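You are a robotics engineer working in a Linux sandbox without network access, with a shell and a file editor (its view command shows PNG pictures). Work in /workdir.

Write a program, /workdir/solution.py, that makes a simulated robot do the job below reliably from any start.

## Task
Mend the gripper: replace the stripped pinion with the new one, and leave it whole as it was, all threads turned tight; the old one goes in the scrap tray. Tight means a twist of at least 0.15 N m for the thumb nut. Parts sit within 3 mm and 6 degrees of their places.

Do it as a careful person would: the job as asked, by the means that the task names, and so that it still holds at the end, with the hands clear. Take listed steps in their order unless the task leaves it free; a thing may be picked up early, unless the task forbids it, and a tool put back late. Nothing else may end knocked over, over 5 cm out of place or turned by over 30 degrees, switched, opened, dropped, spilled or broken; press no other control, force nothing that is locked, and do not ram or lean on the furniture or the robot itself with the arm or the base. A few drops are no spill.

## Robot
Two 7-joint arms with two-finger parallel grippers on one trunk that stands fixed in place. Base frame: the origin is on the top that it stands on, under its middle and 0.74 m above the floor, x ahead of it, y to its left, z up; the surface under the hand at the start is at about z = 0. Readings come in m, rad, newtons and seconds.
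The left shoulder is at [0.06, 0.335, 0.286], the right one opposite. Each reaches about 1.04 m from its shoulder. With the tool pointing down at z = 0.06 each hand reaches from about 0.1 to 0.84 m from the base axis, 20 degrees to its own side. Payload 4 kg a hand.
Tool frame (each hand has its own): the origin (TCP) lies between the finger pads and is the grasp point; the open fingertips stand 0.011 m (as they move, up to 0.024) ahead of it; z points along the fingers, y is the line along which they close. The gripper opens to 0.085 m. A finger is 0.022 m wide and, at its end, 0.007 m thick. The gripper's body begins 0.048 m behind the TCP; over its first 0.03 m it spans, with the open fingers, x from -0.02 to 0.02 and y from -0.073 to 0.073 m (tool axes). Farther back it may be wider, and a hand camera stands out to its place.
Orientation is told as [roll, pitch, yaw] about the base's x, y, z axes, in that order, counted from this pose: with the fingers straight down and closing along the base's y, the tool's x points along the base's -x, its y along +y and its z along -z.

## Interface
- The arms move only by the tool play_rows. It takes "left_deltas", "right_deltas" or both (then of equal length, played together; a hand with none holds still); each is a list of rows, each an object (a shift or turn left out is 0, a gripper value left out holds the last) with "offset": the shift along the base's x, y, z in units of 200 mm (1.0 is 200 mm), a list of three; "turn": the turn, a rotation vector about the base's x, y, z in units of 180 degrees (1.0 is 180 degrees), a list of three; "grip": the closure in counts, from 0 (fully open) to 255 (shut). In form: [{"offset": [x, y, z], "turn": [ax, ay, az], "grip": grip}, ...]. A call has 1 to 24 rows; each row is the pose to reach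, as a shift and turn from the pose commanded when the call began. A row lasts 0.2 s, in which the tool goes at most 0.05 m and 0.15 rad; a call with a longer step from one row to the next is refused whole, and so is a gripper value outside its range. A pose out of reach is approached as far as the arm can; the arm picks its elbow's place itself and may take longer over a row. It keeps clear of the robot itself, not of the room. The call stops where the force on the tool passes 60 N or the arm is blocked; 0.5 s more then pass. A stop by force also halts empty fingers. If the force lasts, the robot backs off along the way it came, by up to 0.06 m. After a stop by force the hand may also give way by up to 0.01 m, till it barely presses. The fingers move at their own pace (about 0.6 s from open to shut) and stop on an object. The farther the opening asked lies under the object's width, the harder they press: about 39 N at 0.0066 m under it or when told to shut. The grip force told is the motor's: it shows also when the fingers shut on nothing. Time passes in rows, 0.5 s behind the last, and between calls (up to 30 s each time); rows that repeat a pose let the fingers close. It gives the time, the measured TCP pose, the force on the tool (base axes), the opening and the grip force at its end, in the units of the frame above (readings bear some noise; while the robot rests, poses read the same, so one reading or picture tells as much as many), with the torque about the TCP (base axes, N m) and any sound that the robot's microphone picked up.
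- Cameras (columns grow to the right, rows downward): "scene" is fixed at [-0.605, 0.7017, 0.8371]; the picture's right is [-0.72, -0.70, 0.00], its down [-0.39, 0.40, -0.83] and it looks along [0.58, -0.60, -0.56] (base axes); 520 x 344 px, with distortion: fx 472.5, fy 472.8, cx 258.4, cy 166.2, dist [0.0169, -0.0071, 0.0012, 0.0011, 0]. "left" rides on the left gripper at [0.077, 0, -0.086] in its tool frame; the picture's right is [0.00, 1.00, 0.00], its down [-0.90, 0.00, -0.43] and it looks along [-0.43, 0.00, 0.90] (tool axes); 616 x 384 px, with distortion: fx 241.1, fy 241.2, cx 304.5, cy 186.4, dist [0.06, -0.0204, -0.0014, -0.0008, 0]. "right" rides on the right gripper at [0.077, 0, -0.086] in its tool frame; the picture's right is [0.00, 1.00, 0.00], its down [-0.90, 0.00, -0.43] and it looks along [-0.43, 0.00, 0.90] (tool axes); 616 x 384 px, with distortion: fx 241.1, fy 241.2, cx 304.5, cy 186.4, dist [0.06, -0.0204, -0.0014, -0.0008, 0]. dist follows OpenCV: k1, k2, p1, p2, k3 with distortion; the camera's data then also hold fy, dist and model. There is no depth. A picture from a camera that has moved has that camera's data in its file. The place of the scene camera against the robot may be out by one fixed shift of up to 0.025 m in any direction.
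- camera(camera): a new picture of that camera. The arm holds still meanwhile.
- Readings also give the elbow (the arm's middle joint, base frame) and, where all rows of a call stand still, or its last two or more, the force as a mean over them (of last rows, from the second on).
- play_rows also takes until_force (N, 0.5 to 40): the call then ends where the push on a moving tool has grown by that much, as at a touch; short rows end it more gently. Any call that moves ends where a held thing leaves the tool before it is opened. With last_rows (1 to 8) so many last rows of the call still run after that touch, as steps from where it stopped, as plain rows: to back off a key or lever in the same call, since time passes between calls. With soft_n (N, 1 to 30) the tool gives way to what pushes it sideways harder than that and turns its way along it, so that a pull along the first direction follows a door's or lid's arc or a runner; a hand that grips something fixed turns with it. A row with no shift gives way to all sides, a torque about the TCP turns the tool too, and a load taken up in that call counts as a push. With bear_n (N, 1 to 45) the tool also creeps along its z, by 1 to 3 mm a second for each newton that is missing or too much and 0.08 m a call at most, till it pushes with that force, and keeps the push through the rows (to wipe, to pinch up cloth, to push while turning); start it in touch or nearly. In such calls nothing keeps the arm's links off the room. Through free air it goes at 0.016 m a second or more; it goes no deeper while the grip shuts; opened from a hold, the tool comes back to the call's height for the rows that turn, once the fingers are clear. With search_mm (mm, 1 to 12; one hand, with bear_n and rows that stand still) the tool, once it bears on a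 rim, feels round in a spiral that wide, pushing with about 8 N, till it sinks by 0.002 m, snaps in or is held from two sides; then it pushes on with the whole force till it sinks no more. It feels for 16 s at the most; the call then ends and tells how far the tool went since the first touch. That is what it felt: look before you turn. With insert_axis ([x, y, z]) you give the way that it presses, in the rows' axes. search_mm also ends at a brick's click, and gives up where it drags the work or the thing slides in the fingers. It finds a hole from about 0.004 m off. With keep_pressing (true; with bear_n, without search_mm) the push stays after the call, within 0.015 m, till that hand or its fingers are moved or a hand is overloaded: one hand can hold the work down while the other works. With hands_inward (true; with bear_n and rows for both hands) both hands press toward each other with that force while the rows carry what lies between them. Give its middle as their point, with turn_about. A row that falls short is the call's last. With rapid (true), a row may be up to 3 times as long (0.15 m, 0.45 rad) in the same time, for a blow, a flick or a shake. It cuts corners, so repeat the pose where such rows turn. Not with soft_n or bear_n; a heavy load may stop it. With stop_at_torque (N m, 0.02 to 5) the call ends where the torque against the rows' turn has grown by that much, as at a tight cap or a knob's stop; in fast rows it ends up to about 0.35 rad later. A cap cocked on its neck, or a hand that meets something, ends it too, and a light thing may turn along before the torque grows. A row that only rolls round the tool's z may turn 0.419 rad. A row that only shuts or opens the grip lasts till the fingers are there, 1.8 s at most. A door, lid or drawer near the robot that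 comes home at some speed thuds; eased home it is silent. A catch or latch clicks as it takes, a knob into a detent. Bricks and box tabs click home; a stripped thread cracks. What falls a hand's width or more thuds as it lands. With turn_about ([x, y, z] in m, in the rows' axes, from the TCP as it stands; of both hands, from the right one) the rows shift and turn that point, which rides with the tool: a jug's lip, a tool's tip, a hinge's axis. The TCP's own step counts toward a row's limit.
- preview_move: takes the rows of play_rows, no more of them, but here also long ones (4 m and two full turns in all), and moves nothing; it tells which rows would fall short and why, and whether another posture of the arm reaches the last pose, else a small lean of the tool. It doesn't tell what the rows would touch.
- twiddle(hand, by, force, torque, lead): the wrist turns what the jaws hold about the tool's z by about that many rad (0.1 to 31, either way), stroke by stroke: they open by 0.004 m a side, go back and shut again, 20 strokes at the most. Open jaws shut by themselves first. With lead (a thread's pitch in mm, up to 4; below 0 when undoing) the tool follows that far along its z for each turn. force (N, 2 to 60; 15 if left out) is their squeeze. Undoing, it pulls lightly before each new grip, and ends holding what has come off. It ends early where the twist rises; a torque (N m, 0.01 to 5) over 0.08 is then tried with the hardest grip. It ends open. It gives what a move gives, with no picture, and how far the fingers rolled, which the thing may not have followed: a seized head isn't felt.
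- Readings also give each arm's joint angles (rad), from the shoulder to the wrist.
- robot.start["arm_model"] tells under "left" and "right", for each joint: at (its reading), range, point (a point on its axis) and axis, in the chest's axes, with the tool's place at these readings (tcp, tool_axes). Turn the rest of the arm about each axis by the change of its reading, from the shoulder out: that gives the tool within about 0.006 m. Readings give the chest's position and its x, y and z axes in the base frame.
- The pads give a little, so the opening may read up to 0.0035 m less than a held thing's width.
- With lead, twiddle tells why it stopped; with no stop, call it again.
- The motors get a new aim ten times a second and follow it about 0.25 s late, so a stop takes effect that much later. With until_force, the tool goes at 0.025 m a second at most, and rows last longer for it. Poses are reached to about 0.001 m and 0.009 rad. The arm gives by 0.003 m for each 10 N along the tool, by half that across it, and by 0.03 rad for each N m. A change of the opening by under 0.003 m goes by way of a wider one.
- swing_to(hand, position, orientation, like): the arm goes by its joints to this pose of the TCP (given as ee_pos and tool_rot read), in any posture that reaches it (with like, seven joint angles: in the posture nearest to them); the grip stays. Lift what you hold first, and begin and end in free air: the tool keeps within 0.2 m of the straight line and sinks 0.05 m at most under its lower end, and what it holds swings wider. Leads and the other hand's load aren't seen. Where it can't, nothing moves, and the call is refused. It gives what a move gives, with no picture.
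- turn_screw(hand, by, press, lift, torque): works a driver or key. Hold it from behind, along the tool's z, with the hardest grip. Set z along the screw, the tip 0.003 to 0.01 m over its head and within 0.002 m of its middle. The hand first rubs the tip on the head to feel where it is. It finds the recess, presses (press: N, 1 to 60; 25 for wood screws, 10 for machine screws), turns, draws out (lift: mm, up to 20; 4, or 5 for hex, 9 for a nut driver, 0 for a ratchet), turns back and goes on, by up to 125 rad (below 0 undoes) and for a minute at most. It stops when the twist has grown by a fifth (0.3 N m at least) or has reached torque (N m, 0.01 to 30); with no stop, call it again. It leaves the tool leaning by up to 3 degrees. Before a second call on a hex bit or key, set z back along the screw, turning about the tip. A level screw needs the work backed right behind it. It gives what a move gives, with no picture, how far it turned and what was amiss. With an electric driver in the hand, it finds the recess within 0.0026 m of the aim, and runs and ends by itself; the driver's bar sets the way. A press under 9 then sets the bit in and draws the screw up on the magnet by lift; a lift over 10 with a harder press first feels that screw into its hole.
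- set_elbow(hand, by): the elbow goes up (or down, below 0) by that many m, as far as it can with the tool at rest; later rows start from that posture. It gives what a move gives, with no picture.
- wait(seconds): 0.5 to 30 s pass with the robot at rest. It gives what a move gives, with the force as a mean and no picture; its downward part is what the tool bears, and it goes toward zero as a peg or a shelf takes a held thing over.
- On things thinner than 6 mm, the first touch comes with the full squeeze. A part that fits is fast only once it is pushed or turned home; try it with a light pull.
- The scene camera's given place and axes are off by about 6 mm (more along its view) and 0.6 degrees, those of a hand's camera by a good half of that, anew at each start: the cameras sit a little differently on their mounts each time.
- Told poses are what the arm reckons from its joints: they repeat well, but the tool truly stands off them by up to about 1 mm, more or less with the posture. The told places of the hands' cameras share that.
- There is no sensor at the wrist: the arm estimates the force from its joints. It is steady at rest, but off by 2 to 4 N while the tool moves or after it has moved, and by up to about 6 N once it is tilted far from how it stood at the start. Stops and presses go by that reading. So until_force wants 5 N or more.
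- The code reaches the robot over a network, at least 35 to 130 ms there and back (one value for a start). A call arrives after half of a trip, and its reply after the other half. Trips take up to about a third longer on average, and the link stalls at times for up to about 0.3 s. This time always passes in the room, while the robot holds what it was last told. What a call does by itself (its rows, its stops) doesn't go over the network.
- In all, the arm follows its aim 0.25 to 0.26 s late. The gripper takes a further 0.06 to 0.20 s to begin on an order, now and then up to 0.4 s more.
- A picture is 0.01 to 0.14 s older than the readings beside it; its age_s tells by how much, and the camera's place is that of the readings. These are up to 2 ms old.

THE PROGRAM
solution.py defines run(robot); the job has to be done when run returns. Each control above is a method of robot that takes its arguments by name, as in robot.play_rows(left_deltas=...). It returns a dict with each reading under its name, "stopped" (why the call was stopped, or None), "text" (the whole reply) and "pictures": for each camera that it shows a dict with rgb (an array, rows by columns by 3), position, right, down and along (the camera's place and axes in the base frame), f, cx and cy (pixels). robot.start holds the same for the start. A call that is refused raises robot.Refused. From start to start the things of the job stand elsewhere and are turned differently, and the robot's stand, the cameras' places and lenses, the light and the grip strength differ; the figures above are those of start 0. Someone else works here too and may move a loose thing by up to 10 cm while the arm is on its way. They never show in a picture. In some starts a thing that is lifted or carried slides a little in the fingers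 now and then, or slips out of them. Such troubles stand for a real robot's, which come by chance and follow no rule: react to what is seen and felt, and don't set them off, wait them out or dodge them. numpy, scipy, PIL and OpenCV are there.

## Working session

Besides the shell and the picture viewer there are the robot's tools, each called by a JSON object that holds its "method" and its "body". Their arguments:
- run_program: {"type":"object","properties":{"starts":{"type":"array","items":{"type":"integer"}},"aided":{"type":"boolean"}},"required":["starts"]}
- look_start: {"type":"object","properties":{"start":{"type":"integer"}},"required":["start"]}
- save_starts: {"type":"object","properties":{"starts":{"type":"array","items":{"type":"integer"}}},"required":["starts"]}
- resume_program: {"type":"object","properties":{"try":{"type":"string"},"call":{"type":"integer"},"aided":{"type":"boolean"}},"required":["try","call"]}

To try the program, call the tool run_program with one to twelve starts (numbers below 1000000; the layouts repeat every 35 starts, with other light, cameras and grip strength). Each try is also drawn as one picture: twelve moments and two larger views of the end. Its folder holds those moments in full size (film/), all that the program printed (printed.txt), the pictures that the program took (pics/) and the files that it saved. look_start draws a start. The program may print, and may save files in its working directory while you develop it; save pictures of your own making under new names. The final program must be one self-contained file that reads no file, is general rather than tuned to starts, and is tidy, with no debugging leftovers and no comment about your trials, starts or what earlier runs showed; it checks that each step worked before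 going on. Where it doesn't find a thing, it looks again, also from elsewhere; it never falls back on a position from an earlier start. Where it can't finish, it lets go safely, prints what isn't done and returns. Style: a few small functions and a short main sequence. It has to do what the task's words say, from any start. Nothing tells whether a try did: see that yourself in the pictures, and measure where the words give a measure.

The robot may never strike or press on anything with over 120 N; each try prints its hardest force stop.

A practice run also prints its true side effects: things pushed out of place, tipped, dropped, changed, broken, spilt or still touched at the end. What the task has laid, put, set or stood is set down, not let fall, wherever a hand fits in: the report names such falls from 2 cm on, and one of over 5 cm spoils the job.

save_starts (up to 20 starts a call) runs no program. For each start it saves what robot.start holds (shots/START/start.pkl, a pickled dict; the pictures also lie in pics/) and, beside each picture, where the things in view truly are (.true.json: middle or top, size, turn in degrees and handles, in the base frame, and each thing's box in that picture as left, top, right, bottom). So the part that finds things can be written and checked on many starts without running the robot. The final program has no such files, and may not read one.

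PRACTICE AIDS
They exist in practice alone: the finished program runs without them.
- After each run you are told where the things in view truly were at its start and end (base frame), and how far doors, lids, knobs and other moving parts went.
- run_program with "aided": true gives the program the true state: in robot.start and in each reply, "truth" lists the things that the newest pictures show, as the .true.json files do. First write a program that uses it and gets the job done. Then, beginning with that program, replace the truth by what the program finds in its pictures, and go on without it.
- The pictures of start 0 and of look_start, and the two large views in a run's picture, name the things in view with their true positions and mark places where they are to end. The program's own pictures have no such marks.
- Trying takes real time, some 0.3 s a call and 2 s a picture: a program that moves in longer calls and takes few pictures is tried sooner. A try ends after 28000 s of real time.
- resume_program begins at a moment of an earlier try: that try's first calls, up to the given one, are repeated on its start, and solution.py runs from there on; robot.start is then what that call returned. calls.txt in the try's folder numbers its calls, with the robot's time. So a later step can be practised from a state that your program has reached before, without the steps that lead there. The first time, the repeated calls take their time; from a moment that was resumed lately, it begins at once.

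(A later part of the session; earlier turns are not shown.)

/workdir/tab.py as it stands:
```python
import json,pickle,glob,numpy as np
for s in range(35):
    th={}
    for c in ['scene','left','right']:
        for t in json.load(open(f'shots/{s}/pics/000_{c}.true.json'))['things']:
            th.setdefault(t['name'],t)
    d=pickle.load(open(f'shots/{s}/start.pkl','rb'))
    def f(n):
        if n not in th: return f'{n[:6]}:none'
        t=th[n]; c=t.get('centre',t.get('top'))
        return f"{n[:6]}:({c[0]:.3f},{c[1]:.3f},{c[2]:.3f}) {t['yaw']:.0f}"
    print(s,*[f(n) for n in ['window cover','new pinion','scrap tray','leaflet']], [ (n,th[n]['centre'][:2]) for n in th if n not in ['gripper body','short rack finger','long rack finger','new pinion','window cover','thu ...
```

{"method": "run_program", "body": {"starts": [30,31,4,13,15,19,20,34], "aided": true}}

```text
start 30: the program ran to its end; ended at 21 s after 11 calls; force stops 0; side effects: none; picture: runs/017_start30/film.png
truly, at the start (base frame, m): gripper body middle [0.046, 0.155, 0.025], turned 107.0 degrees; short rack finger middle [0.099, 0.191, 0.025], turned 107.0 degrees; long rack finger middle [0.091, 0.148, 0.025], turned 107.0 degrees; window cover middle [0.052, 0.157, 0.036], turned 107.0 degrees; thumb nut middle [0.06, 0.131, 0.047], turned 107.0 degrees; thumb nut middle [0.044, 0.183, 0.047], turned 107.0 degrees; stripped pinion middle [0.052, 0.157, 0.032], turned 107.0 degrees; scrap tray top [0.018, -0.143, 0.004], turned 111.0 degrees
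truly, at the end (base frame, m): gripper body middle [0.046, 0.155, 0.025], turned 107.0 degrees; short rack finger middle [0.099, 0.191, 0.025], turned 107.0 degrees; long rack finger middle [0.091, 0.148, 0.025], turned 107.0 degrees; new pinion middle [-0.091, 0.082, 0.012], turned -5.0 degrees; window cover middle [0.052, 0.157, 0.036], turned 107.0 degrees; thumb nut middle [0.06, 0.131, 0.047], turned 107.0 degrees; thumb nut middle [0.044, 0.183, 0.047], turned 107.0 degrees; stripped pinion middle [0.052, 0.157, 0.032], turned 107.0 degrees; scrap tray top [0.018, -0.143, 0.004], turned 111.0 degrees; scrap tray middle [0.018, -0.143, 0.015], turned 111.0 degrees

start 31: the program ran to its end; ended at 22 s after 11 calls; force stops 0; side effects: none; picture: runs/017_start31/film.png
truly, at the start (base frame, m): gripper body middle [0.221, 0.114, 0.025], turned 51.0 degrees; short rack finger middle [0.28, 0.091, 0.025], turned 51.0 degrees; long rack finger middle [0.241, 0.072, 0.025], turned 51.0 degrees; new pinion middle [0.012, 0.096, 0.012], turned 165.0 degrees; window cover middle [0.226, 0.109, 0.036], turned 51.0 degrees; thumb nut middle [0.209, 0.088, 0.047], turned 51.0 degrees; thumb nut middle [0.243, 0.131, 0.047], turned 51.0 degrees; stripped pinion middle [0.226, 0.109, 0.032], turned 51.0 degrees; scrap tray top [0.131, -0.108, 0.004], turned 108.0 degrees; scrap tray middle [0.131, -0.108, 0.015], turned 108.0 degrees
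truly, at the end (base frame, m): gripper body middle [0.221, 0.114, 0.025], turned 51.0 degrees; short rack finger middle [0.28, 0.091, 0.025], turned 51.0 degrees; long rack finger middle [0.241, 0.072, 0.025], turned 51.0 degrees; new pinion middle [0.012, 0.096, 0.012], turned 165.0 degrees; window cover middle [0.226, 0.109, 0.036], turned 51.0 degrees; thumb nut middle [0.209, 0.088, 0.047], turned 51.0 degrees; thumb nut middle [0.243, 0.131, 0.047], turned 51.0 degrees; stripped pinion middle [0.226, 0.109, 0.032], turned 51.0 degrees; scrap tray top [0.131, -0.108, 0.004], turned 108.0 degrees; scrap tray middle [0.131, -0.108, 0.015], turned 108.0 degrees

start 4: the program ran to its end; ended at 23 s after 11 calls; force stops 0; side effects: none; picture: runs/017_start4/film.png
truly, at the start (base frame, m): gripper body middle [0.169, -0.055, 0.025], turned -16.0 degrees; short rack finger middle [0.171, -0.119, 0.025], turned -16.0 degrees; long rack finger middle [0.139, -0.09, 0.025], turned -16.0 degrees; new pinion middle [0.064, -0.229, 0.012], turned 130.0 degrees; window cover middle [0.167, -0.061, 0.036], turned -16.0 degrees; thumb nut middle [0.141, -0.054, 0.047], turned -16.0 degrees; thumb nut middle [0.193, -0.069, 0.047], turned -16.0 degrees; stripped pinion middle [0.167, -0.061, 0.032], turned -16.0 degrees; scrap tray top [0.286, 0.169, 0.004], turned -100.0 degrees; leaflet middle [0.398, -0.213, 0.133], turned -88.0 degrees; scrap tray middle [0.286, 0.169, 0.015], turned -100.0 degrees; hex key set middle [0.504, -0.64, 0.014], turned 115.0 degrees; calculator middle [0.484, 0.45, 0.01], turned -98.0 degrees
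truly, at the end (base frame, m): gripper body middle [0.169, -0.055, 0.025], turned -16.0 degrees; short rack finger middle [0.171, -0.119, 0.025], turned -16.0 degrees; long rack finger middle [0.139, -0.09, 0.025], turned -16.0 degrees; new pinion middle [0.064, -0.229, 0.012], turned 130.0 degrees; window cover middle [0.167, -0.061, 0.036], turned -16.0 degrees; thumb nut middle [0.141, -0.054, 0.047], turned -16.0 degrees; thumb nut middle [0.193, -0.069, 0.047], turned -16.0 degrees; stripped pinion middle [0.167, -0.061, 0.032], turned -16.0 degrees; scrap tray top [0.286, 0.169, 0.004], turned -100.0 degrees; leaflet middle [0.398, -0.213, 0.133], turned -88.0 degrees; scrap tray middle [0.286, 0.169, 0.015], turned -100.0 degrees

start 13: the program ran to its end; ended at 22 s after 11 calls; force stops 0; side effects: none; picture: runs/017_start13/film.png
truly, at the start (base frame, m): gripper body middle [0.097, -0.161, 0.025], turned -161.0 degrees; short rack finger middle [0.059, -0.11, 0.025], turned -161.0 degrees; long rack finger middle [0.102, -0.116, 0.025], turned -161.0 degrees; new pinion middle [-0.057, -0.246, 0.012], turned -53.0 degrees; window cover middle [0.095, -0.155, 0.036], turned -161.0 degrees; thumb nut middle [0.121, -0.146, 0.047], turned -161.0 degrees; thumb nut middle [0.07, -0.164, 0.047], turned -161.0 degrees; stripped pinion middle [0.095, -0.155, 0.032], turned -161.0 degrees; scrap tray top [0.091, 0.149, 0.004], turned -69.0 degrees; leaflet middle [0.379, -0.075, 0.133], turned -83.0 degrees; hex key set middle [0.454, -0.69, 0.014], turned 115.0 degrees
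truly, at the end (base frame, m): gripper body middle [0.097, -0.161, 0.025], turned -161.0 degrees; short rack finger middle [0.059, -0.11, 0.025], turned -161.0 degrees; long rack finger middle [0.102, -0.116, 0.025], turned -161.0 degrees; new pinion middle [-0.057, -0.246, 0.012], turned -53.0 degrees; window cover middle [0.095, -0.155, 0.036], turned -161.0 degrees; thumb nut middle [0.121, -0.146, 0.047], turned -161.0 degrees; thumb nut middle [0.07, -0.164, 0.047], turned -161.0 degrees; stripped pinion middle [0.095, -0.155, 0.032], turned -161.0 degrees; scrap tray top [0.091, 0.149, 0.004], turned -69.0 degrees; scrap tray middle [0.091, 0.149, 0.015], turned -69.0 degrees; leaflet middle [0.379, -0.075, 0.133], turned -83.0 degrees

start 15: the program ran to its end; ended at 23 s after 11 calls; force stops 0; side effects: none; picture: runs/017_start15/film.png
truly, at the start (base frame, m): gripper body middle [0.172, -0.093, 0.025], turned -123.0 degrees; short rack finger middle [0.11, -0.077, 0.025], turned -123.0 degrees; long rack finger middle [0.147, -0.054, 0.025], turned -123.0 degrees; new pinion middle [0.068, -0.223, 0.012], turned 31.0 degrees; window cover middle [0.166, -0.09, 0.036], turned -123.0 degrees; thumb nut middle [0.181, -0.067, 0.047], turned -123.0 degrees; thumb nut middle [0.152, -0.112, 0.047], turned -123.0 degrees; stripped pinion middle [0.166, -0.09, 0.032], turned -123.0 degrees; scrap tray top [0.136, 0.105, 0.004], turned 168.0 degrees; leaflet middle [0.401, 0.088, 0.133], turned -88.0 degrees; hex key set middle [0.504, -0.54, 0.014], turned 115.0 degrees
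truly, at the end (base frame, m): gripper body middle [0.172, -0.093, 0.025], turned -123.0 degrees; short rack finger middle [0.11, -0.077, 0.025], turned -123.0 degrees; long rack finger middle [0.147, -0.054, 0.025], turned -123.0 degrees; new pinion middle [0.068, -0.223, 0.012], turned 31.0 degrees; window cover middle [0.166, -0.09, 0.036], turned -123.0 degrees; thumb nut middle [0.181, -0.067, 0.047], turned -123.0 degrees; thumb nut middle [0.152, -0.112, 0.047], turned -123.0 degrees; stripped pinion middle [0.166, -0.09, 0.032], turned -123.0 degrees; scrap tray top [0.136, 0.105, 0.004], turned 168.0 degrees; scrap tray middle [0.136, 0.105, 0.015], turned 168.0 degrees; leaflet middle [0.401, 0.088, 0.133], turned -88.0 degrees

start 19: the program ran to its end; ended at 22 s after 11 calls; force stops 0; side effects: none; picture: runs/017_start19/film.png
truly, at the start (base frame, m): gripper body middle [0.211, -0.135, 0.025], turned -47.0 degrees; short rack finger middle [0.18, -0.19, 0.025], turned -47.0 degrees; long rack finger middle [0.167, -0.148, 0.025], turned -47.0 degrees; new pinion middle [0.029, -0.131, 0.012], turned -6.0 degrees; window cover middle [0.206, -0.139, 0.036], turned -47.0 degrees; thumb nut middle [0.188, -0.119, 0.047], turned -47.0 degrees; thumb nut middle [0.225, -0.159, 0.047], turned -47.0 degrees; stripped pinion middle [0.206, -0.139, 0.032], turned -47.0 degrees; leaflet middle [0.463, -0.058, 0.133], turned -87.0 degrees; hex key set middle [0.504, -0.64, 0.014], turned 115.0 degrees
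truly, at the end (base frame, m): gripper body middle [0.211, -0.135, 0.025], turned -47.0 degrees; short rack finger middle [0.18, -0.19, 0.025], turned -47.0 degrees; long rack finger middle [0.167, -0.148, 0.025], turned -47.0 degrees; new pinion middle [0.029, -0.131, 0.012], turned -6.0 degrees; window cover middle [0.206, -0.139, 0.036], turned -47.0 degrees; thumb nut middle [0.188, -0.119, 0.047], turned -47.0 degrees; thumb nut middle [0.225, -0.159, 0.047], turned -47.0 degrees; stripped pinion middle [0.206, -0.139, 0.032], turned -47.0 degrees; scrap tray top [0.191, 0.215, 0.004], turned -124.0 degrees; scrap tray middle [0.191, 0.215, 0.015], turned -124.0 degrees

start 20: the program ran to its end; ended at 22 s after 11 calls; force stops 0; side effects: none; picture: runs/017_start20/film.png
truly, at the start (base frame, m): gripper body middle [0.133, -0.156, 0.025], turned -54.0 degrees; short rack finger middle [0.095, -0.207, 0.025], turned -54.0 degrees; long rack finger middle [0.088, -0.164, 0.025], turned -54.0 degrees; new pinion middle [-0.022, -0.137, 0.012], turned 78.0 degrees; window cover middle [0.128, -0.16, 0.036], turned -54.0 degrees; thumb nut middle [0.112, -0.138, 0.047], turned -54.0 degrees; thumb nut middle [0.144, -0.181, 0.047], turned -54.0 degrees; scrap tray top [0.018, 0.148, 0.004], turned -103.0 degrees; leaflet middle [0.341, -0.185, 0.133], turned -88.0 degrees; hex key set middle [0.454, -0.69, 0.014], turned 115.0 degrees
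truly, at the end (base frame, m): gripper body middle [0.133, -0.156, 0.025], turned -54.0 degrees; short rack finger middle [0.095, -0.207, 0.025], turned -54.0 degrees; long rack finger middle [0.088, -0.164, 0.025], turned -54.0 degrees; new pinion middle [-0.022, -0.137, 0.012], turned 78.0 degrees; window cover middle [0.128, -0.16, 0.036], turned -54.0 degrees; thumb nut middle [0.112, -0.138, 0.047], turned -54.0 degrees; thumb nut middle [0.144, -0.181, 0.047], turned -54.0 degrees; stripped pinion middle [0.128, -0.16, 0.032], turned -54.0 degrees; scrap tray top [0.018, 0.148, 0.004], turned -103.0 degrees; leaflet middle [0.341, -0.185, 0.133], turned -88.0 degrees; scrap tray middle [0.018, 0.148, 0.015], turned -103.0 degrees

start 34: the program ran to its end; ended at 25 s after 11 calls; force stops 0; side effects: none; picture: runs/017_start34/film.png
truly, at the start (base frame, m): gripper body middle [0.187, -0.068, 0.025], turned -148.0 degrees; short rack finger middle [0.138, -0.027, 0.025], turned -148.0 degrees; long rack finger middle [0.182, -0.022, 0.025], turned -148.0 degrees; new pinion middle [0.047, -0.097, 0.012], turned -168.0 degrees; window cover middle [0.184, -0.062, 0.036], turned -148.0 degrees; thumb nut middle [0.207, -0.048, 0.047], turned -148.0 degrees; thumb nut middle [0.161, -0.077, 0.047], turned -148.0 degrees; stripped pinion middle [0.184, -0.062, 0.032], turned -148.0 degrees; scrap tray top [0.124, 0.147, 0.004], turned -67.0 degrees; leaflet middle [0.459, 0.092, 0.133], turned -87.0 degrees; hex key set middle [0.504, -0.54, 0.014], turned 115.0 degrees
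truly, at the end (base frame, m): gripper body middle [0.187, -0.068, 0.025], turned -148.0 degrees; short rack finger middle [0.138, -0.027, 0.025], turned -148.0 degrees; long rack finger middle [0.182, -0.022, 0.025], turned -148.0 degrees; new pinion middle [0.047, -0.097, 0.012], turned -168.0 degrees; window cover middle [0.184, -0.062, 0.036], turned -148.0 degrees; thumb nut middle [0.207, -0.048, 0.047], turned -148.0 degrees; thumb nut middle [0.161, -0.077, 0.047], turned -148.0 degrees; stripped pinion middle [0.184, -0.062, 0.032], turned -148.0 degrees; scrap tray top [0.124, 0.147, 0.004], turned -67.0 degrees; scrap tray middle [0.124, 0.147, 0.015], turned -67.0 degrees
```

```bash
cd /workdir && ls && cat lib0.py && cat kin.py && cat vis0.py && cat mont.py && cat v.py && cat e12.py
```

```text
e1.py
e10.py
e11.py
e12.py
e2.py
e3.py
e4.py
e5.py
e6.py
e7.py
e8.py
e9.py
kin.py
lib0.py
mont.py
pics
runs
shots
solution.py
start0
t.py
tab.py
v.py
vis0.py
import numpy as np, cv2, pickle
from scipy.spatial.transform import Rotation as Rot
R0 = np.diag([-1.0, 1.0, -1.0])
def rot(rpy): return Rot.from_euler('xyz', rpy).as_matrix() @ R0
class Arm:
    def __init__(s, robot, hand):
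        s.robot, s.hand = robot, hand
        s.last = robot.start
        s.p = np.array(s.get('ee_pos')); s.R = rot(s.get('tool_rot'))
    def get(s, k): return s.last[s.hand + '_' + k]
    def sync(s):
        s.p = np.array(s.get('ee_pos')); s.R = rot(s.get('tool_rot'))
    def rows(s, rows, **kw):
        s.last = s.robot.play_rows(**{s.hand + '_deltas': rows}, **kw)
        return s.last
    def move(s, p=None, R=None, grip=None, step=0.045, astep=0.14, **kw):
        p = s.p if p is None else np.array(p, float); R = s.R if R is None else R
        d = p - s.p; w = Rot.from_matrix(R @ s.R.T).as_rotvec()
        n = max(1, int(np.ceil(max(np.linalg.norm(d) / step, np.linalg.norm(w) / astep))))
        done = 0
        while done < n:
            m = min(24, n - done)
            rows = [dict(offset=list(d * k / n / 0.2), turn=list(w * k / n / np.pi)) for k in range(1, m + 1)]
            if grip is not None:
                for r in rows: r['grip'] = grip
            r = s.rows(rows, **kw)
            done += m
            short = [v for k, v in r.items() if 'out of reach' in k]
            if short: print('SHORT', short)
            if r['stopped'] or short:
                s.sync(); return r
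        s.p, s.R = p, R
        return r
    def swing(s, p, rpy, like=None):
        s.last = s.robot.swing_to(hand=s.hand, position=[float(x) for x in p], orientation=[float(x) for x in rpy], **({'like': [float(x) for x in like]} if like is not None else {}))
        s.p, s.R = np.array(p, float), rot(rpy)
    def grip(s, g): return s.rows([dict(grip=g)])
    def show(s, tag=''):
        r = s.last
        print(tag, 't', r['time'], 'pos', s.get('ee_pos'), 'rot', s.get('tool_rot'), 'F', s.get('contact_force'), 'M', s.get('moment'), 'w', s.get('gripper_width'), 'gf', s.get('grip_force'), 'stop', (r['stopped'] or '')[:70])
def truth(r, name): return [t for t in r.get('truth', []) if t['name'] == name]
def G(w): return int(np.clip(round(255*(1-w/0.085)), 0, 255))
Z = np.array([0, 0, 1.])
def extra(r):
    return {k: v for k, v in r.items() if not k.startswith(('left_', 'right_', 'chest')) and k not in ('text', 'truth', 'pictures')}
def frame(r):
    c = truth(r, 'stripped pinion')[0] if not truth(r, 'gripper body') else None
    b = truth(r, 'gripper body')[0]
    yaw = np.radians(b['yaw'])
    u = np.array([np.cos(yaw), np.sin(yaw), 0]); v = np.array([-np.sin(yaw), np.cos(yaw), 0])
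    return np.array([*b['centre'][:2], 0]) - 0.0067*v, u, v, yaw
def spin(a, by, dz=0.0, pre=None, post=None, **kw):
    n = int(np.ceil(abs(by) / 0.41))
    rows = [dict(grip=pre)] if pre is not None else []
    rows += [dict(turn=[0, 0, by * k / n / np.pi], offset=[0, 0, dz * k / n / 0.2]) for k in range(1, n + 1)]
    if post is not None: rows.append(dict(rows[-1], grip=post))
    r = a.rows(rows, **kw)
    a.R = Rot.from_rotvec([0, 0, by]).as_matrix() @ a.R; a.p = a.p + dz * Z
    if r['stopped']: a.sync()
    return r
def tr(r, *names): return [(t['name'][:5], t['centre'], t['yaw'], t['tilt']) for t in r['truth'] if t['name'] in names and 'centre' in t]

def look(robot, a, target, psi, d=0.13, tilt=0.44):
    R = rot([0, tilt, psi]); ax = R @ np.array([-0.43, 0, 0.903])
    a.move(target - d*ax - R @ np.array([0.077, 0, -0.086]), R)
    return robot.camera(camera=a.hand)
SIDE = {"left": 1.0, "right": -1.0}
SHOULDER = np.array([0.06, 0.335, 0.286])
UPPER, FORE, HAND = 0.4208, 0.3143, 0.3095
LIMIT = np.array([3.05, 2.19, 3.05, 2.53, 3.05, 2.04, 3.05])
def unit(v): return v / np.linalg.norm(v)
def zyz(M):
    return np.arctan2(M[1, 2], M[0, 2]), np.arccos(np.clip(M[2, 2], -1, 1)), np.arctan2(M[2, 1], -M[2, 0])
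def posture(hand, p, R, swivel):
    mirror = np.array([1.0, SIDE[hand], 1.0])
    p, R = p * mirror, R * np.outer(mirror, mirror)
    wrist = p - HAND * R[:, 2]
    span = np.linalg.norm(wrist - SHOULDER)
    if not 0.11 < span < UPPER + FORE - 0.001: return None
    ahead = (wrist - SHOULDER) / span
    out = unit(np.cross(Z, ahead)); up = np.cross(ahead, out)
    along = (UPPER**2 - FORE**2 + span**2) / (2 * span)
    bend = np.cos(swivel) * up + np.sin(swivel) * out
    elbow = SHOULDER + along * ahead + np.sqrt(UPPER**2 - along**2) * bend
    upper, fore, hinge = unit(elbow - SHOULDER), unit(wrist - elbow), np.cross(bend, ahead)
    a, b, c = zyz(np.column_stack([np.cross(hinge, upper), hinge, upper]))
    if abs(c) > np.pi / 2: a, b, c = a - np.pi * np.sign(a), -b, c - np.pi * np.sign(c)
    d, e, f = zyz(np.column_stack([np.cross(hinge, fore), hinge, fore]).T @ R @ np.diag([-1.0, -1.0, 1.0]))
    if abs(d) > np.pi / 2 + 0.6: d, e, f = d - np.pi * np.sign(d), -e, f - np.pi * np.sign(f)
    return np.array([-a, b, c, np.arccos(upper @ fore), d, e, f]), elbow * mirror, wrist * mirror
import numpy as np, cv2, json, glob
from PIL import Image
def load(f):
    f=glob.glob(f)[0]
    c=json.load(open(f[:-4]+'.json')); c={k:(np.array(v) if isinstance(v,list) else v) for k,v in c.items()}
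    c['rgb']=np.array(Image.open(f).convert('RGB')); return c
def proj(c,P):
    d=np.asarray(P,float)-c['position']
    z=d@c['along']; x=d@c['right']/z; y=d@c['down']/z
    k1,k2,p1,p2,k3=c['dist']; r=x*x+y*y; s=1+r*(k1+r*(k2+r*k3))
    return np.stack([c['cx']+c['f']*(x*s+2*p1*x*y+p2*(r+2*x*x)), c['cy']+c['fy']*(y*s+p1*(r+2*y*y)+2*p2*x*y)],-1)
def rect(c,o,yaw,z,ur=(-80,80),vr=(-110,75),s=5,grid=True):
    U,V=np.meshgrid(np.arange(ur[0],ur[1],1/s)*1e-3,np.arange(vr[1],vr[0],-1/s)*1e-3)
    P=np.stack([o[0]+U*np.cos(yaw)-V*np.sin(yaw),o[1]+U*np.sin(yaw)+V*np.cos(yaw),U*0+z],-1)
    q=proj(c,P).astype(np.float32)
    im=cv2.remap(c['rgb'],q[...,0],q[...,1],cv2.INTER_CUBIC)
    if grid:
        for u in range(-100,101,10):
            for v in range(-120,101,10):
                cv2.drawMarker(im,(int((u-ur[0])*s),int((vr[1]-v)*s)),(0,255,0),cv2.MARKER_CROSS,9 if u and v else 21,1)
    return im
import pickle,numpy as np,cv2,sys
from PIL import Image
def mont(ims,n):
    h=max(i.shape[0] for i in ims); w=max(i.shape[1] for i in ims)
    rows=(len(ims)+n-1)//n
    M=np.zeros((rows*h,n*w,3),np.uint8)
    for k,i in enumerate(ims):
        M[k//n*h:k//n*h+i.shape[0],k%n*w:k%n*w+i.shape[1]]=i
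    return M
if __name__=='__main__':
  for g in range(3):
    ims=[]
    for s in range(g*12,min(35,g*12+12)):
        d=pickle.load(open(f'shots/{s}/start.pkl','rb'))
        im=d['pictures']['scene']['rgb'].copy()
        cv2.putText(im,str(s),(5,25),0,0.9,(255,0,0),2)
        ims.append(im)
    Image.fromarray(mont(ims,3)).save(f'pics/m{g}.png')
from mont import *
import glob,sys
d=sys.argv[1]; sel=sys.argv[2] if len(sys.argv)>2 else '3:'; n=int(sys.argv[3]) if len(sys.argv)>3 else 2
sc=float(sys.argv[4]) if len(sys.argv)>4 else 1
fs=sorted(glob.glob(glob.glob(f'runs/{d}*')[0]+'/pics/*.png'))
fs=eval(f'fs[{sel}]') if ':' in sel else [fs[int(i)] for i in sel.split(',')]
ims=[]
for f in fs:
    im=np.array(Image.open(f).convert('RGB'))
    if len(sys.argv)>5:
        x0,y0,x1,y1=map(int,sys.argv[5].split(',')); im=im[y0:y1,x0:x1]
    im=cv2.resize(im,None,fx=sc,fy=sc,interpolation=cv2.INTER_CUBIC if sc>1 else cv2.INTER_AREA)
    cv2.putText(im,f.split('/')[-1][:-4],(3,14),0,0.5,(255,255,0),1); ims.append(im)
Image.fromarray(mont(ims,n)).save('pics/a.png'); print(len(fs))
def run(robot):
    arms = {h: Arm(robot, h) for h in SIDE}
    T = list(robot.start['truth'])
    for h, a in arms.items():
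        a.move([a.p[0], a.p[1], 0.37]); a.sync()
    order = sorted(SIDE, key=lambda h: SIDE[h] * arms[h].p[1])
    def go(h, p, yaw, pitch=0, sw=0):
        s = SIDE[h]; p = np.array([p[0], s*p[1], p[2]]); rpy = [0, pitch, s*yaw]
        q = posture(h, p, rot(rpy), sw)[0]
        try: arms[h].swing(p, rpy, q)
        except robot.Refused as e: print('refused', h, p, e); return
        if arms[h].last['stopped']: print(arms[h].last['stopped'])
        T.extend(robot.camera(camera=h)['truth'])
    for h in order: go(h, [0.30, 0.19, 0.40], np.pi)
    for h in order: go(h, [0.14, 0.17, 0.42], np.pi, -0.15)
    T.extend(robot.camera(camera='scene')['truth'])
    pickle.dump(T, open('truth.pkl', 'wb'))
```

```bash
cd /workdir && python3 tab.py; ls runs; ls runs/016_start0 runs/016_start0/pics; cat shots/0/pics/000_scene.true.json | head -c 3500
```

```text
0 window:(0.200,-0.062,0.036) -78 new pi:(0.154,-0.287,0.012) 72 scrap :(0.020,0.184,0.004) -87 leafle:(0.460,-0.137,0.133) -84 [('calculator', [0.483, 0.45])] L [0.4367, 0.1425, 0.3162] R [0.4698, -0.2739, 0.3357] [-0.605   0.7017  0.8371]
1 window:(0.141,-0.133,0.036) -125 new pi:(0.234,-0.378,0.012) -138 scrap :(0.153,0.062,0.004) -78 leafle:(0.436,-0.194,0.133) -77 [('hex key set', [0.504, -0.64])] L [0.376, -0.0102, 0.2498] R [0.3939, -0.4614, 0.3422] [-0.219   0.3263  0.7661]
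2 window:(0.279,0.464,0.036) -179 new pi:(0.267,0.247,0.012) -9 scrap :(0.601,0.442,0.004) -103 leafle:(0.459,0.094,0.133) -144 [] L [0.4889, 0.5119, 0.3075] R [0.3737, 0.0422, 0.3516] [0.5619 1.1025 0.6571]
3 window:(0.364,0.341,0.036) -116 new pi:(0.196,0.199,0.012) 78 scrap :(0.445,0.562,0.004) -128 leafle:(0.529,0.172,0.133) -139 [] L [0.4372, 0.6435, 0.3328] R [0.3721, 0.054, 0.2839] [0.7151 1.3202 0.7291]
4 window:(0.167,-0.061,0.036) -16 new pi:(0.064,-0.229,0.012) 130 scrap :(0.286,0.169,0.004) -100 leafle:(0.398,-0.213,0.133) -88 [('hex key set', [0.504, -0.64]), ('calculator', [0.484, 0.45])] L [0.4432, 0.122, 0.3039] R [0.5165, -0.3558, 0.253] [-0.1859  0.3884  0.8005]
5 window:(0.171,-0.139,0.036) -65 new pi:(0.213,0.088,0.012) 137 scrap :(0.029,0.147,0.004) -118 leafle:(0.386,-0.018,0.133) -91 [('hex key set', [0.504, -0.54]), ('safety goggles', [0.594, -0.95])] L [0.3761, -0.0087, 0.3412] R [0.4346, -0.6151, 0.2483] [-0.5424  0.6465  1.5148]
6 window:(0.217,-0.207,0.036) -101 new pi:(0.200,-0.073,0.012) -5 scrap :(0.151,0.113,0.004) -108 leafle:(0.462,-0.072,0.133) -92 [('hex key set', [0.504, -0.64])] L [0.3762, -0.004, 0.254] R [0.4529, -0.6, 0.2552] [-0.3259  0.3852  1.1673]
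7 window:(0.169,0.149,0.036) 76 new pi:none scrap :(0.243,-0.083,0.004) 61 leafle:none [] L [0.457, 0.5978, 0.2923] R [0.3763, 0.0029, 0.2629] [ 0.643  -0.7326  0.8314]
8 window:(0.164,-0.062,0.036) -89 new pi:(0.106,-0.206,0.012) 70 scrap :(0.196,0.187,0.015) -101 leafle:(0.445,-0.111,0.133) -84 [('calculator', [0.483, 0.45]), ('hex key set', [0.504, -0.64])] L [0.4507, 0.0898, 0.2497] R [0.5629, -0.2771, 0.2481] [-0.2888  0.4974  0.6272]
9 window:(0.202,-0.221,0.036) -112 new pi:(-0.050,-0.495,0.012) 118 scrap :(0.170,0.008,0.004) -93 leafle:(0.440,-0.414,0.133) -93 [] L [0.3696, -0.0727, 0.3292] R [0.4447, -0.4942, 0.3505] [-0.1902  0.341   0.6232]
10 window:(0.171,-0.013,0.036) -66 new pi:(0.113,-0.167,0.012) 75 scrap :(0.185,0.182,0.004) -119 leafle:(0.421,-0.112,0.133) -87 [('calculator', [0.484, 0.45])] L [0.4997, 0.2123, 0.2535] R [0.4431, -0.1232, 0.3268] [-0.0935  0.368   0.8296]
11 window:(0.197,0.202,0.036) 113 new pi:(0.066,0.127,0.012) 123 scrap :(0.235,-0.098,0.004) 107 leafle:none [] L [0.4088, 0.4754, 0.3112] R [0.3762, 0.009, 0.3367] [ 0.4528 -0.3985  0.7485]
12 window:(0.192,-0.073,0.036) 147 new pi:(-0.094,0.016,0.012) -53 scrap :(0.177,-0.387,0.004) 87 leafle:none [] L [0.3714, -0.0589, 0.3422] R [0.4418, -0.5286, 0.278] [ 0.7191 -0.8927  0.3586]
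13 window:(0.095,-0.155,0.036) -161 new pi:(-0.057,-0.246,0.012) -53 scrap :(0.091,0.149,0.004) -69 leafle:(0.379,-0.075,0.133) -83 [('hex key set', [0.454, -0.69])] L [0.5423, -0.0329, 0.317] R [0.3681, -0.5077, 0.3359] [-0.1007 -0.2122  0.9904]
14 window:(0.189,-0.020,0.036) -115 new pi:(0.022,-0.214,0.012) 42 scrap :(0.214,0.259,0.004) -91 leafle:(0.444,-0.023,0.133) -84 [('calculator', [0.483, 0.55])] L [0.3824, 0.255, 0.3297] R [0.4376, -0.1405, 0.2996] [-0.2414 -0.4847  0.5823]
15 window:(0.166,-0.090,0.036) -123 new pi:(0.068,-0.223,0.012) 31 scrap :(0.136,0.105,0.004) 168 leafle:(0.401,0.088,0.133) -88 [('hex key set', [0.504, -0.54])] L [0.5435, -0.0063, 0.2968] R [0.4797, -0.385, 0.2762] [-0.2288 -0.539   0.7211]
16 window:(0.175,-0.065,0.036) -140 new pi:(0.073,-0.202,0.012) 112 scrap :(0.245,0.288,0.004) -72 leafle:(0.449,-0.052,0.133) -101 [('hex key set', [0.504, -0.54])] L [0.4386, 0.1375, 0.3507] R [0.4878, -0.2395, 0.304] [-0.3478 -0.3197  0.7178]
17 window:(0.233,0.166,0.036) 86 new pi:(0.046,0.246,0.012) 136 scrap :(0.136,-0.158,0.004) 110 leafle:none [] L [0.414, 0.6287, 0.2647] R [0.376, 0.0085, 0.3344] [ 0.8187 -0.4499  1.0635]
18 window:(0.172,-0.171,0.036) -65 new pi:(0.208,-0.394,0.012) -127 scrap :(0.151,0.077,0.004) -82 leafle:(0.470,-0.184,0.133) -84 [('hex key set', [0.504, -0.74])] L [0.3749, -0.0305, 0.2703] R [0.4084, -0.4711, 0.2935] [-0.138   0.5067  0.5883]
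19 window:(0.206,-0.139,0.036) -47 new pi:(0.029,-0.131,0.012) -6 scrap :none leafle:(0.463,-0.058,0.133) -87 [('hex key set', [0.504, -0.64])] L [0.543, 0.0198, 0.3214] R [0.4102, -0.4915, 0.3019] [-0.1048  0.4103  0.7945]
20 window:(0.128,-0.160,0.036) -54 new pi:(-0.022,-0.137,0.012) 78 scrap :(0.018,0.148,0.004) -103 leafle:(0.341,-0.185,0.133) -88 [('hex key set', [0.454, -0.69])] L [0.3766, -0.0064, 0.2759] R [0.4865, -0.5393, 0.2668] [-0.2418  0.4972  0.7565]
21 window:(0.164,0.167,0.036) 95 new pi:(0.012,0.100,0.012) 61 scrap :(0.164,-0.095,0.004) 85 leafle:none [] L [0.4379, 0.5795, 0.2444] R [0.3716, 0.061, 0.2774] [0.3901 0.2617 1.0348]
22 window:(0.126,-0.147,0.036) -99 new pi:(0.279,-0.244,0.012) 178 scrap :(0.220,0.179,0.004) -82 leafle:(0.437,-0.094,0.133) -82 [('hex key set', [0.504, -0.64])] L [0.5354, -0.0912, 0.2514] R [0.4258, -0.4598, 0.3296] [-0.0558 -0.1483  1.0069]
23 window:(0.249,-0.175,0.036) 89 new pi:(0.171,-0.317,0.012) 51 scrap :(0.323,-0.420,0.004) 112 leafle:none [] L [0.376, -0.0036, 0.349] R [0.4145, -0.5881, 0.298] [ 0.4911 -0.5258  1.2653]
24 window:(0.179,-0.154,0.036) -173 new pi:(0.267,-0.339,0.012) 111 scrap :(0.147,0.039,0.004) -83 leafle:(0.428,-0.055,0.133) -107 [('hex key set', [0.504, -0.69])] L [0.3764, -0.0036, 0.2688] R [0.3602, -0.5136, 0.35] [-0.1932 -0.2064  0.9511]
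25 window:(0.169,0.079,0.036) -109 new pi:(-0.097,0.120,0.012) -90 scrap :(0.390,0.416,0.004) -159 leafle:(0.459,0.022,0.133) -141 [] L [0.465, 0.5464, 0.3248] R [0.3754, 0.0281, 0.3455] [-0.8882  0.1732  1.2888]
26 window:(0.166,-0.188,0.036) -102 new pi:(0.227,-0.350,0.012) 89 scrap :(0.193,0.205,0.004) -114 leafle:(0.414,-0.191,0.133) -75 [('hex key set', [0.504, -0.64])] L [0.3751, -0.0322, 0.2522] R [0.4087, -0.5456, 0.3516] [-0.5452  0.2411  0.6561]
27 window:(0.184,0.127,0.036) 150 new pi:(-0.042,0.310,0.012) -3 scrap :(0.206,-0.074,0.004) 101 leafle:none [] L [0.4664, 0.5008, 0.3341] R [0.3762, 0.0104, 0.3109] [ 0.5549 -0.4652  0.6418]
28 window:(0.166,0.024,0.036) 119 new pi:(0.191,0.253,0.012) -174 scrap :(0.036,-0.162,0.004) 100 leafle:none [] L [0.483, 0.2481, 0.32] R [0.4261, -0.1729, 0.325] [ 0.6045 -0.7448  0.9502]
29 window:(0.192,-0.020,0.036) -70 new pi:(0.233,-0.221,0.012) 55 scrap :(0.057,0.183,0.004) -124 leafle:(0.444,-0.035,0.133) -95 [('calculator', [0.483, 0.45])] L [0.4984, 0.2169, 0.2725] R [0.4407, -0.1327, 0.2812] [-0.2527  0.4838  0.7334]
30 window:(0.052,0.157,0.036) 107 new pi:none scrap :(0.018,-0.143,0.004) 111 leafle:none [] L [0.4227, 0.6428, 0.2924] R [0.3761, 0.0018, 0.3124] [ 0.5805 -0.4564  0.6891]
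31 window:(0.226,0.109,0.036) 51 new pi:(0.012,0.096,0.012) 165 scrap :(0.131,-0.108,0.004) 108 leafle:none [] L [0.4868, 0.5061, 0.3274] R [0.3752, -0.0295, 0.3193] [ 0.5814 -0.4923  0.6425]
32 window:(0.339,0.338,0.036) -119 new pi:(0.267,0.208,0.012) 157 scrap :(0.451,0.549,0.004) -129 leafle:(0.565,0.184,0.133) -141 [] L [0.415, 0.4696, 0.3366] R [0.374, 0.0435, 0.3214] [0.5453 1.1636 1.0385]
33 window:(0.312,0.348,0.036) -138 new pi:(0.260,0.207,0.012) -33 scrap :(0.465,0.576,0.004) -105 leafle:(0.574,0.134,0.133) -142 [] L [0.4267, 0.4711, 0.3209] R [0.373, 0.049, 0.3401] [0.5097 0.9897 0.7724]
34 window:(0.184,-0.062,0.036) -148 new pi:(0.047,-0.097,0.012) -168 scrap :(0.124,0.147,0.004) -67 leafle:(0.459,0.092,0.133) -87 [('hex key set', [0.504, -0.54])] L [0.5898, 0.0919, 0.2707] R [0.4345, -0.3264, 0.2966] [-0.0878  0.31    0.8625]
002_start1
004_start3
005_start3
006_start3
007_start3
008_start3
009_start3
010_start3
011_start3
012_start3
013_start3
014_start12
014_start30
014_start7
014_start9
015_start111
015_start146
015_start32
015_start33
015_start40
015_start41
015_start5
015_start6
015_start67
015_start68
015_start75
015_start76
016_start0
016_start11
016_start12
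016_start17
016_start2
016_start21
016_start23
016_start25
016_start27
016_start28
016_start7
016_start9
017_start13
017_start15
017_start19
017_start20
017_start30
017_start31
017_start34
017_start4
runs/016_start0:
calls.txt
film
film.png
pics
printed.txt
solution.py
truth.pkl

runs/016_start0/pics:
000_left.json
000_left.png
000_right.json
000_right.png
000_scene.json
000_scene.png
005_left.json
005_left.png
008_right.json
008_right.png
010_left.json
010_left.png
012_right.json
012_right.png
013_scene.json
013_scene.png
{"time_s": 0.0, "things": [{"name": "gripper body", "centre": [0.207, -0.061, 0.025], "size": [0.14, 0.113, 0.05], "yaw": -78.0, "tilt": 0, "foot_top_z": [0.0, 0.05], "box": [221, 166, 272, 208]}, {"name": "short rack finger", "centre": [0.151, -0.093, 0.025], "size": [0.073, 0.083, 0.01], "yaw": -78.0, "tilt": 0, "foot_top_z": [0.02, 0.03], "box": [247, 174, 278, 189]}, {"name": "long rack finger", "centre": [0.162, -0.05, 0.025], "size": [0.073, 0.122, 0.01], "yaw": -78.0, "tilt": 0, "foot_top_z": [0.02, 0.03], "box": [226, 185, 257, 199]}, {"name": "new pinion", "centre": [0.154, -0.287, 0.012], "size": [0.035, 0.035, 0.024], "yaw": 72.0, "tilt": 0, "foot_top_z": [0.0, 0.024], "box": [302, 157, 313, 168]}, {"name": "window cover", "centre": [0.2, -0.062, 0.036], "size": [0.086, 0.046, 0.009], "yaw": -78.0, "tilt": 0, "foot_top_z": [0.031, 0.04], "box": [230, 170, 259, 191]}, {"name": "thumb nut", "centre": [0.195, -0.036, 0.047], "size": [0.024, 0.024, 0.014], "yaw": -78.0, "tilt": 0, "foot_top_z": [0.04, 0.054], "box": [235, 177, 243, 184]}, {"name": "thumb nut", "centre": [0.206, -0.089, 0.047], "size": [0.024, 0.024, 0.014], "yaw": -78.0, "tilt": 0, "foot_top_z": [0.04, 0.054], "box": [246, 168, 254, 175]}, {"name": "stripped pinion", "centre": [0.2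, -0.062, 0.032], "size": [0.035, 0.035, 0.024], "yaw": -78.0, "tilt": 0, "foot_top_z": [0.02, 0.044], "box": [242, 175, 248, 180]}, {"name": "scrap tray", "top": [0.02, 0.184, 0.004], "size": [0.12, 0.09], "yaw": -87.0}, {"name": "leaflet", "centre": [0.46, -0.137, 0.133], "size": [0.42, 0.193, 0.265], "yaw": -84.0, "tilt": 0, "foot_top_z": [0.0, 0.265], "box": [135, 49, 268, 187]}, {"name": "calculator", "centre": [0.483, 0.45, 0.01], "size": [0.1, 0.145, 0.02], "yaw": -98.0, "tilt": 0, "foot_top_z": [0.0, 0.02], "box": [-2, 203, 55, 251]}]}
```

```bash
cd /workdir && python3 v.py 016_start0 0:7 3 0.9 && cp pics/a.png pics/b.png && python3 v.py 016_start12 0:7 3 0.9; ls runs/016_start0/pics/*.png
```

```text
7
7
runs/016_start0/pics/000_left.png
runs/016_start0/pics/000_right.png
runs/016_start0/pics/000_scene.png
runs/016_start0/pics/005_left.png
runs/016_start0/pics/008_right.png
runs/016_start0/pics/010_left.png
runs/016_start0/pics/012_right.png
runs/016_start0/pics/013_scene.png
```

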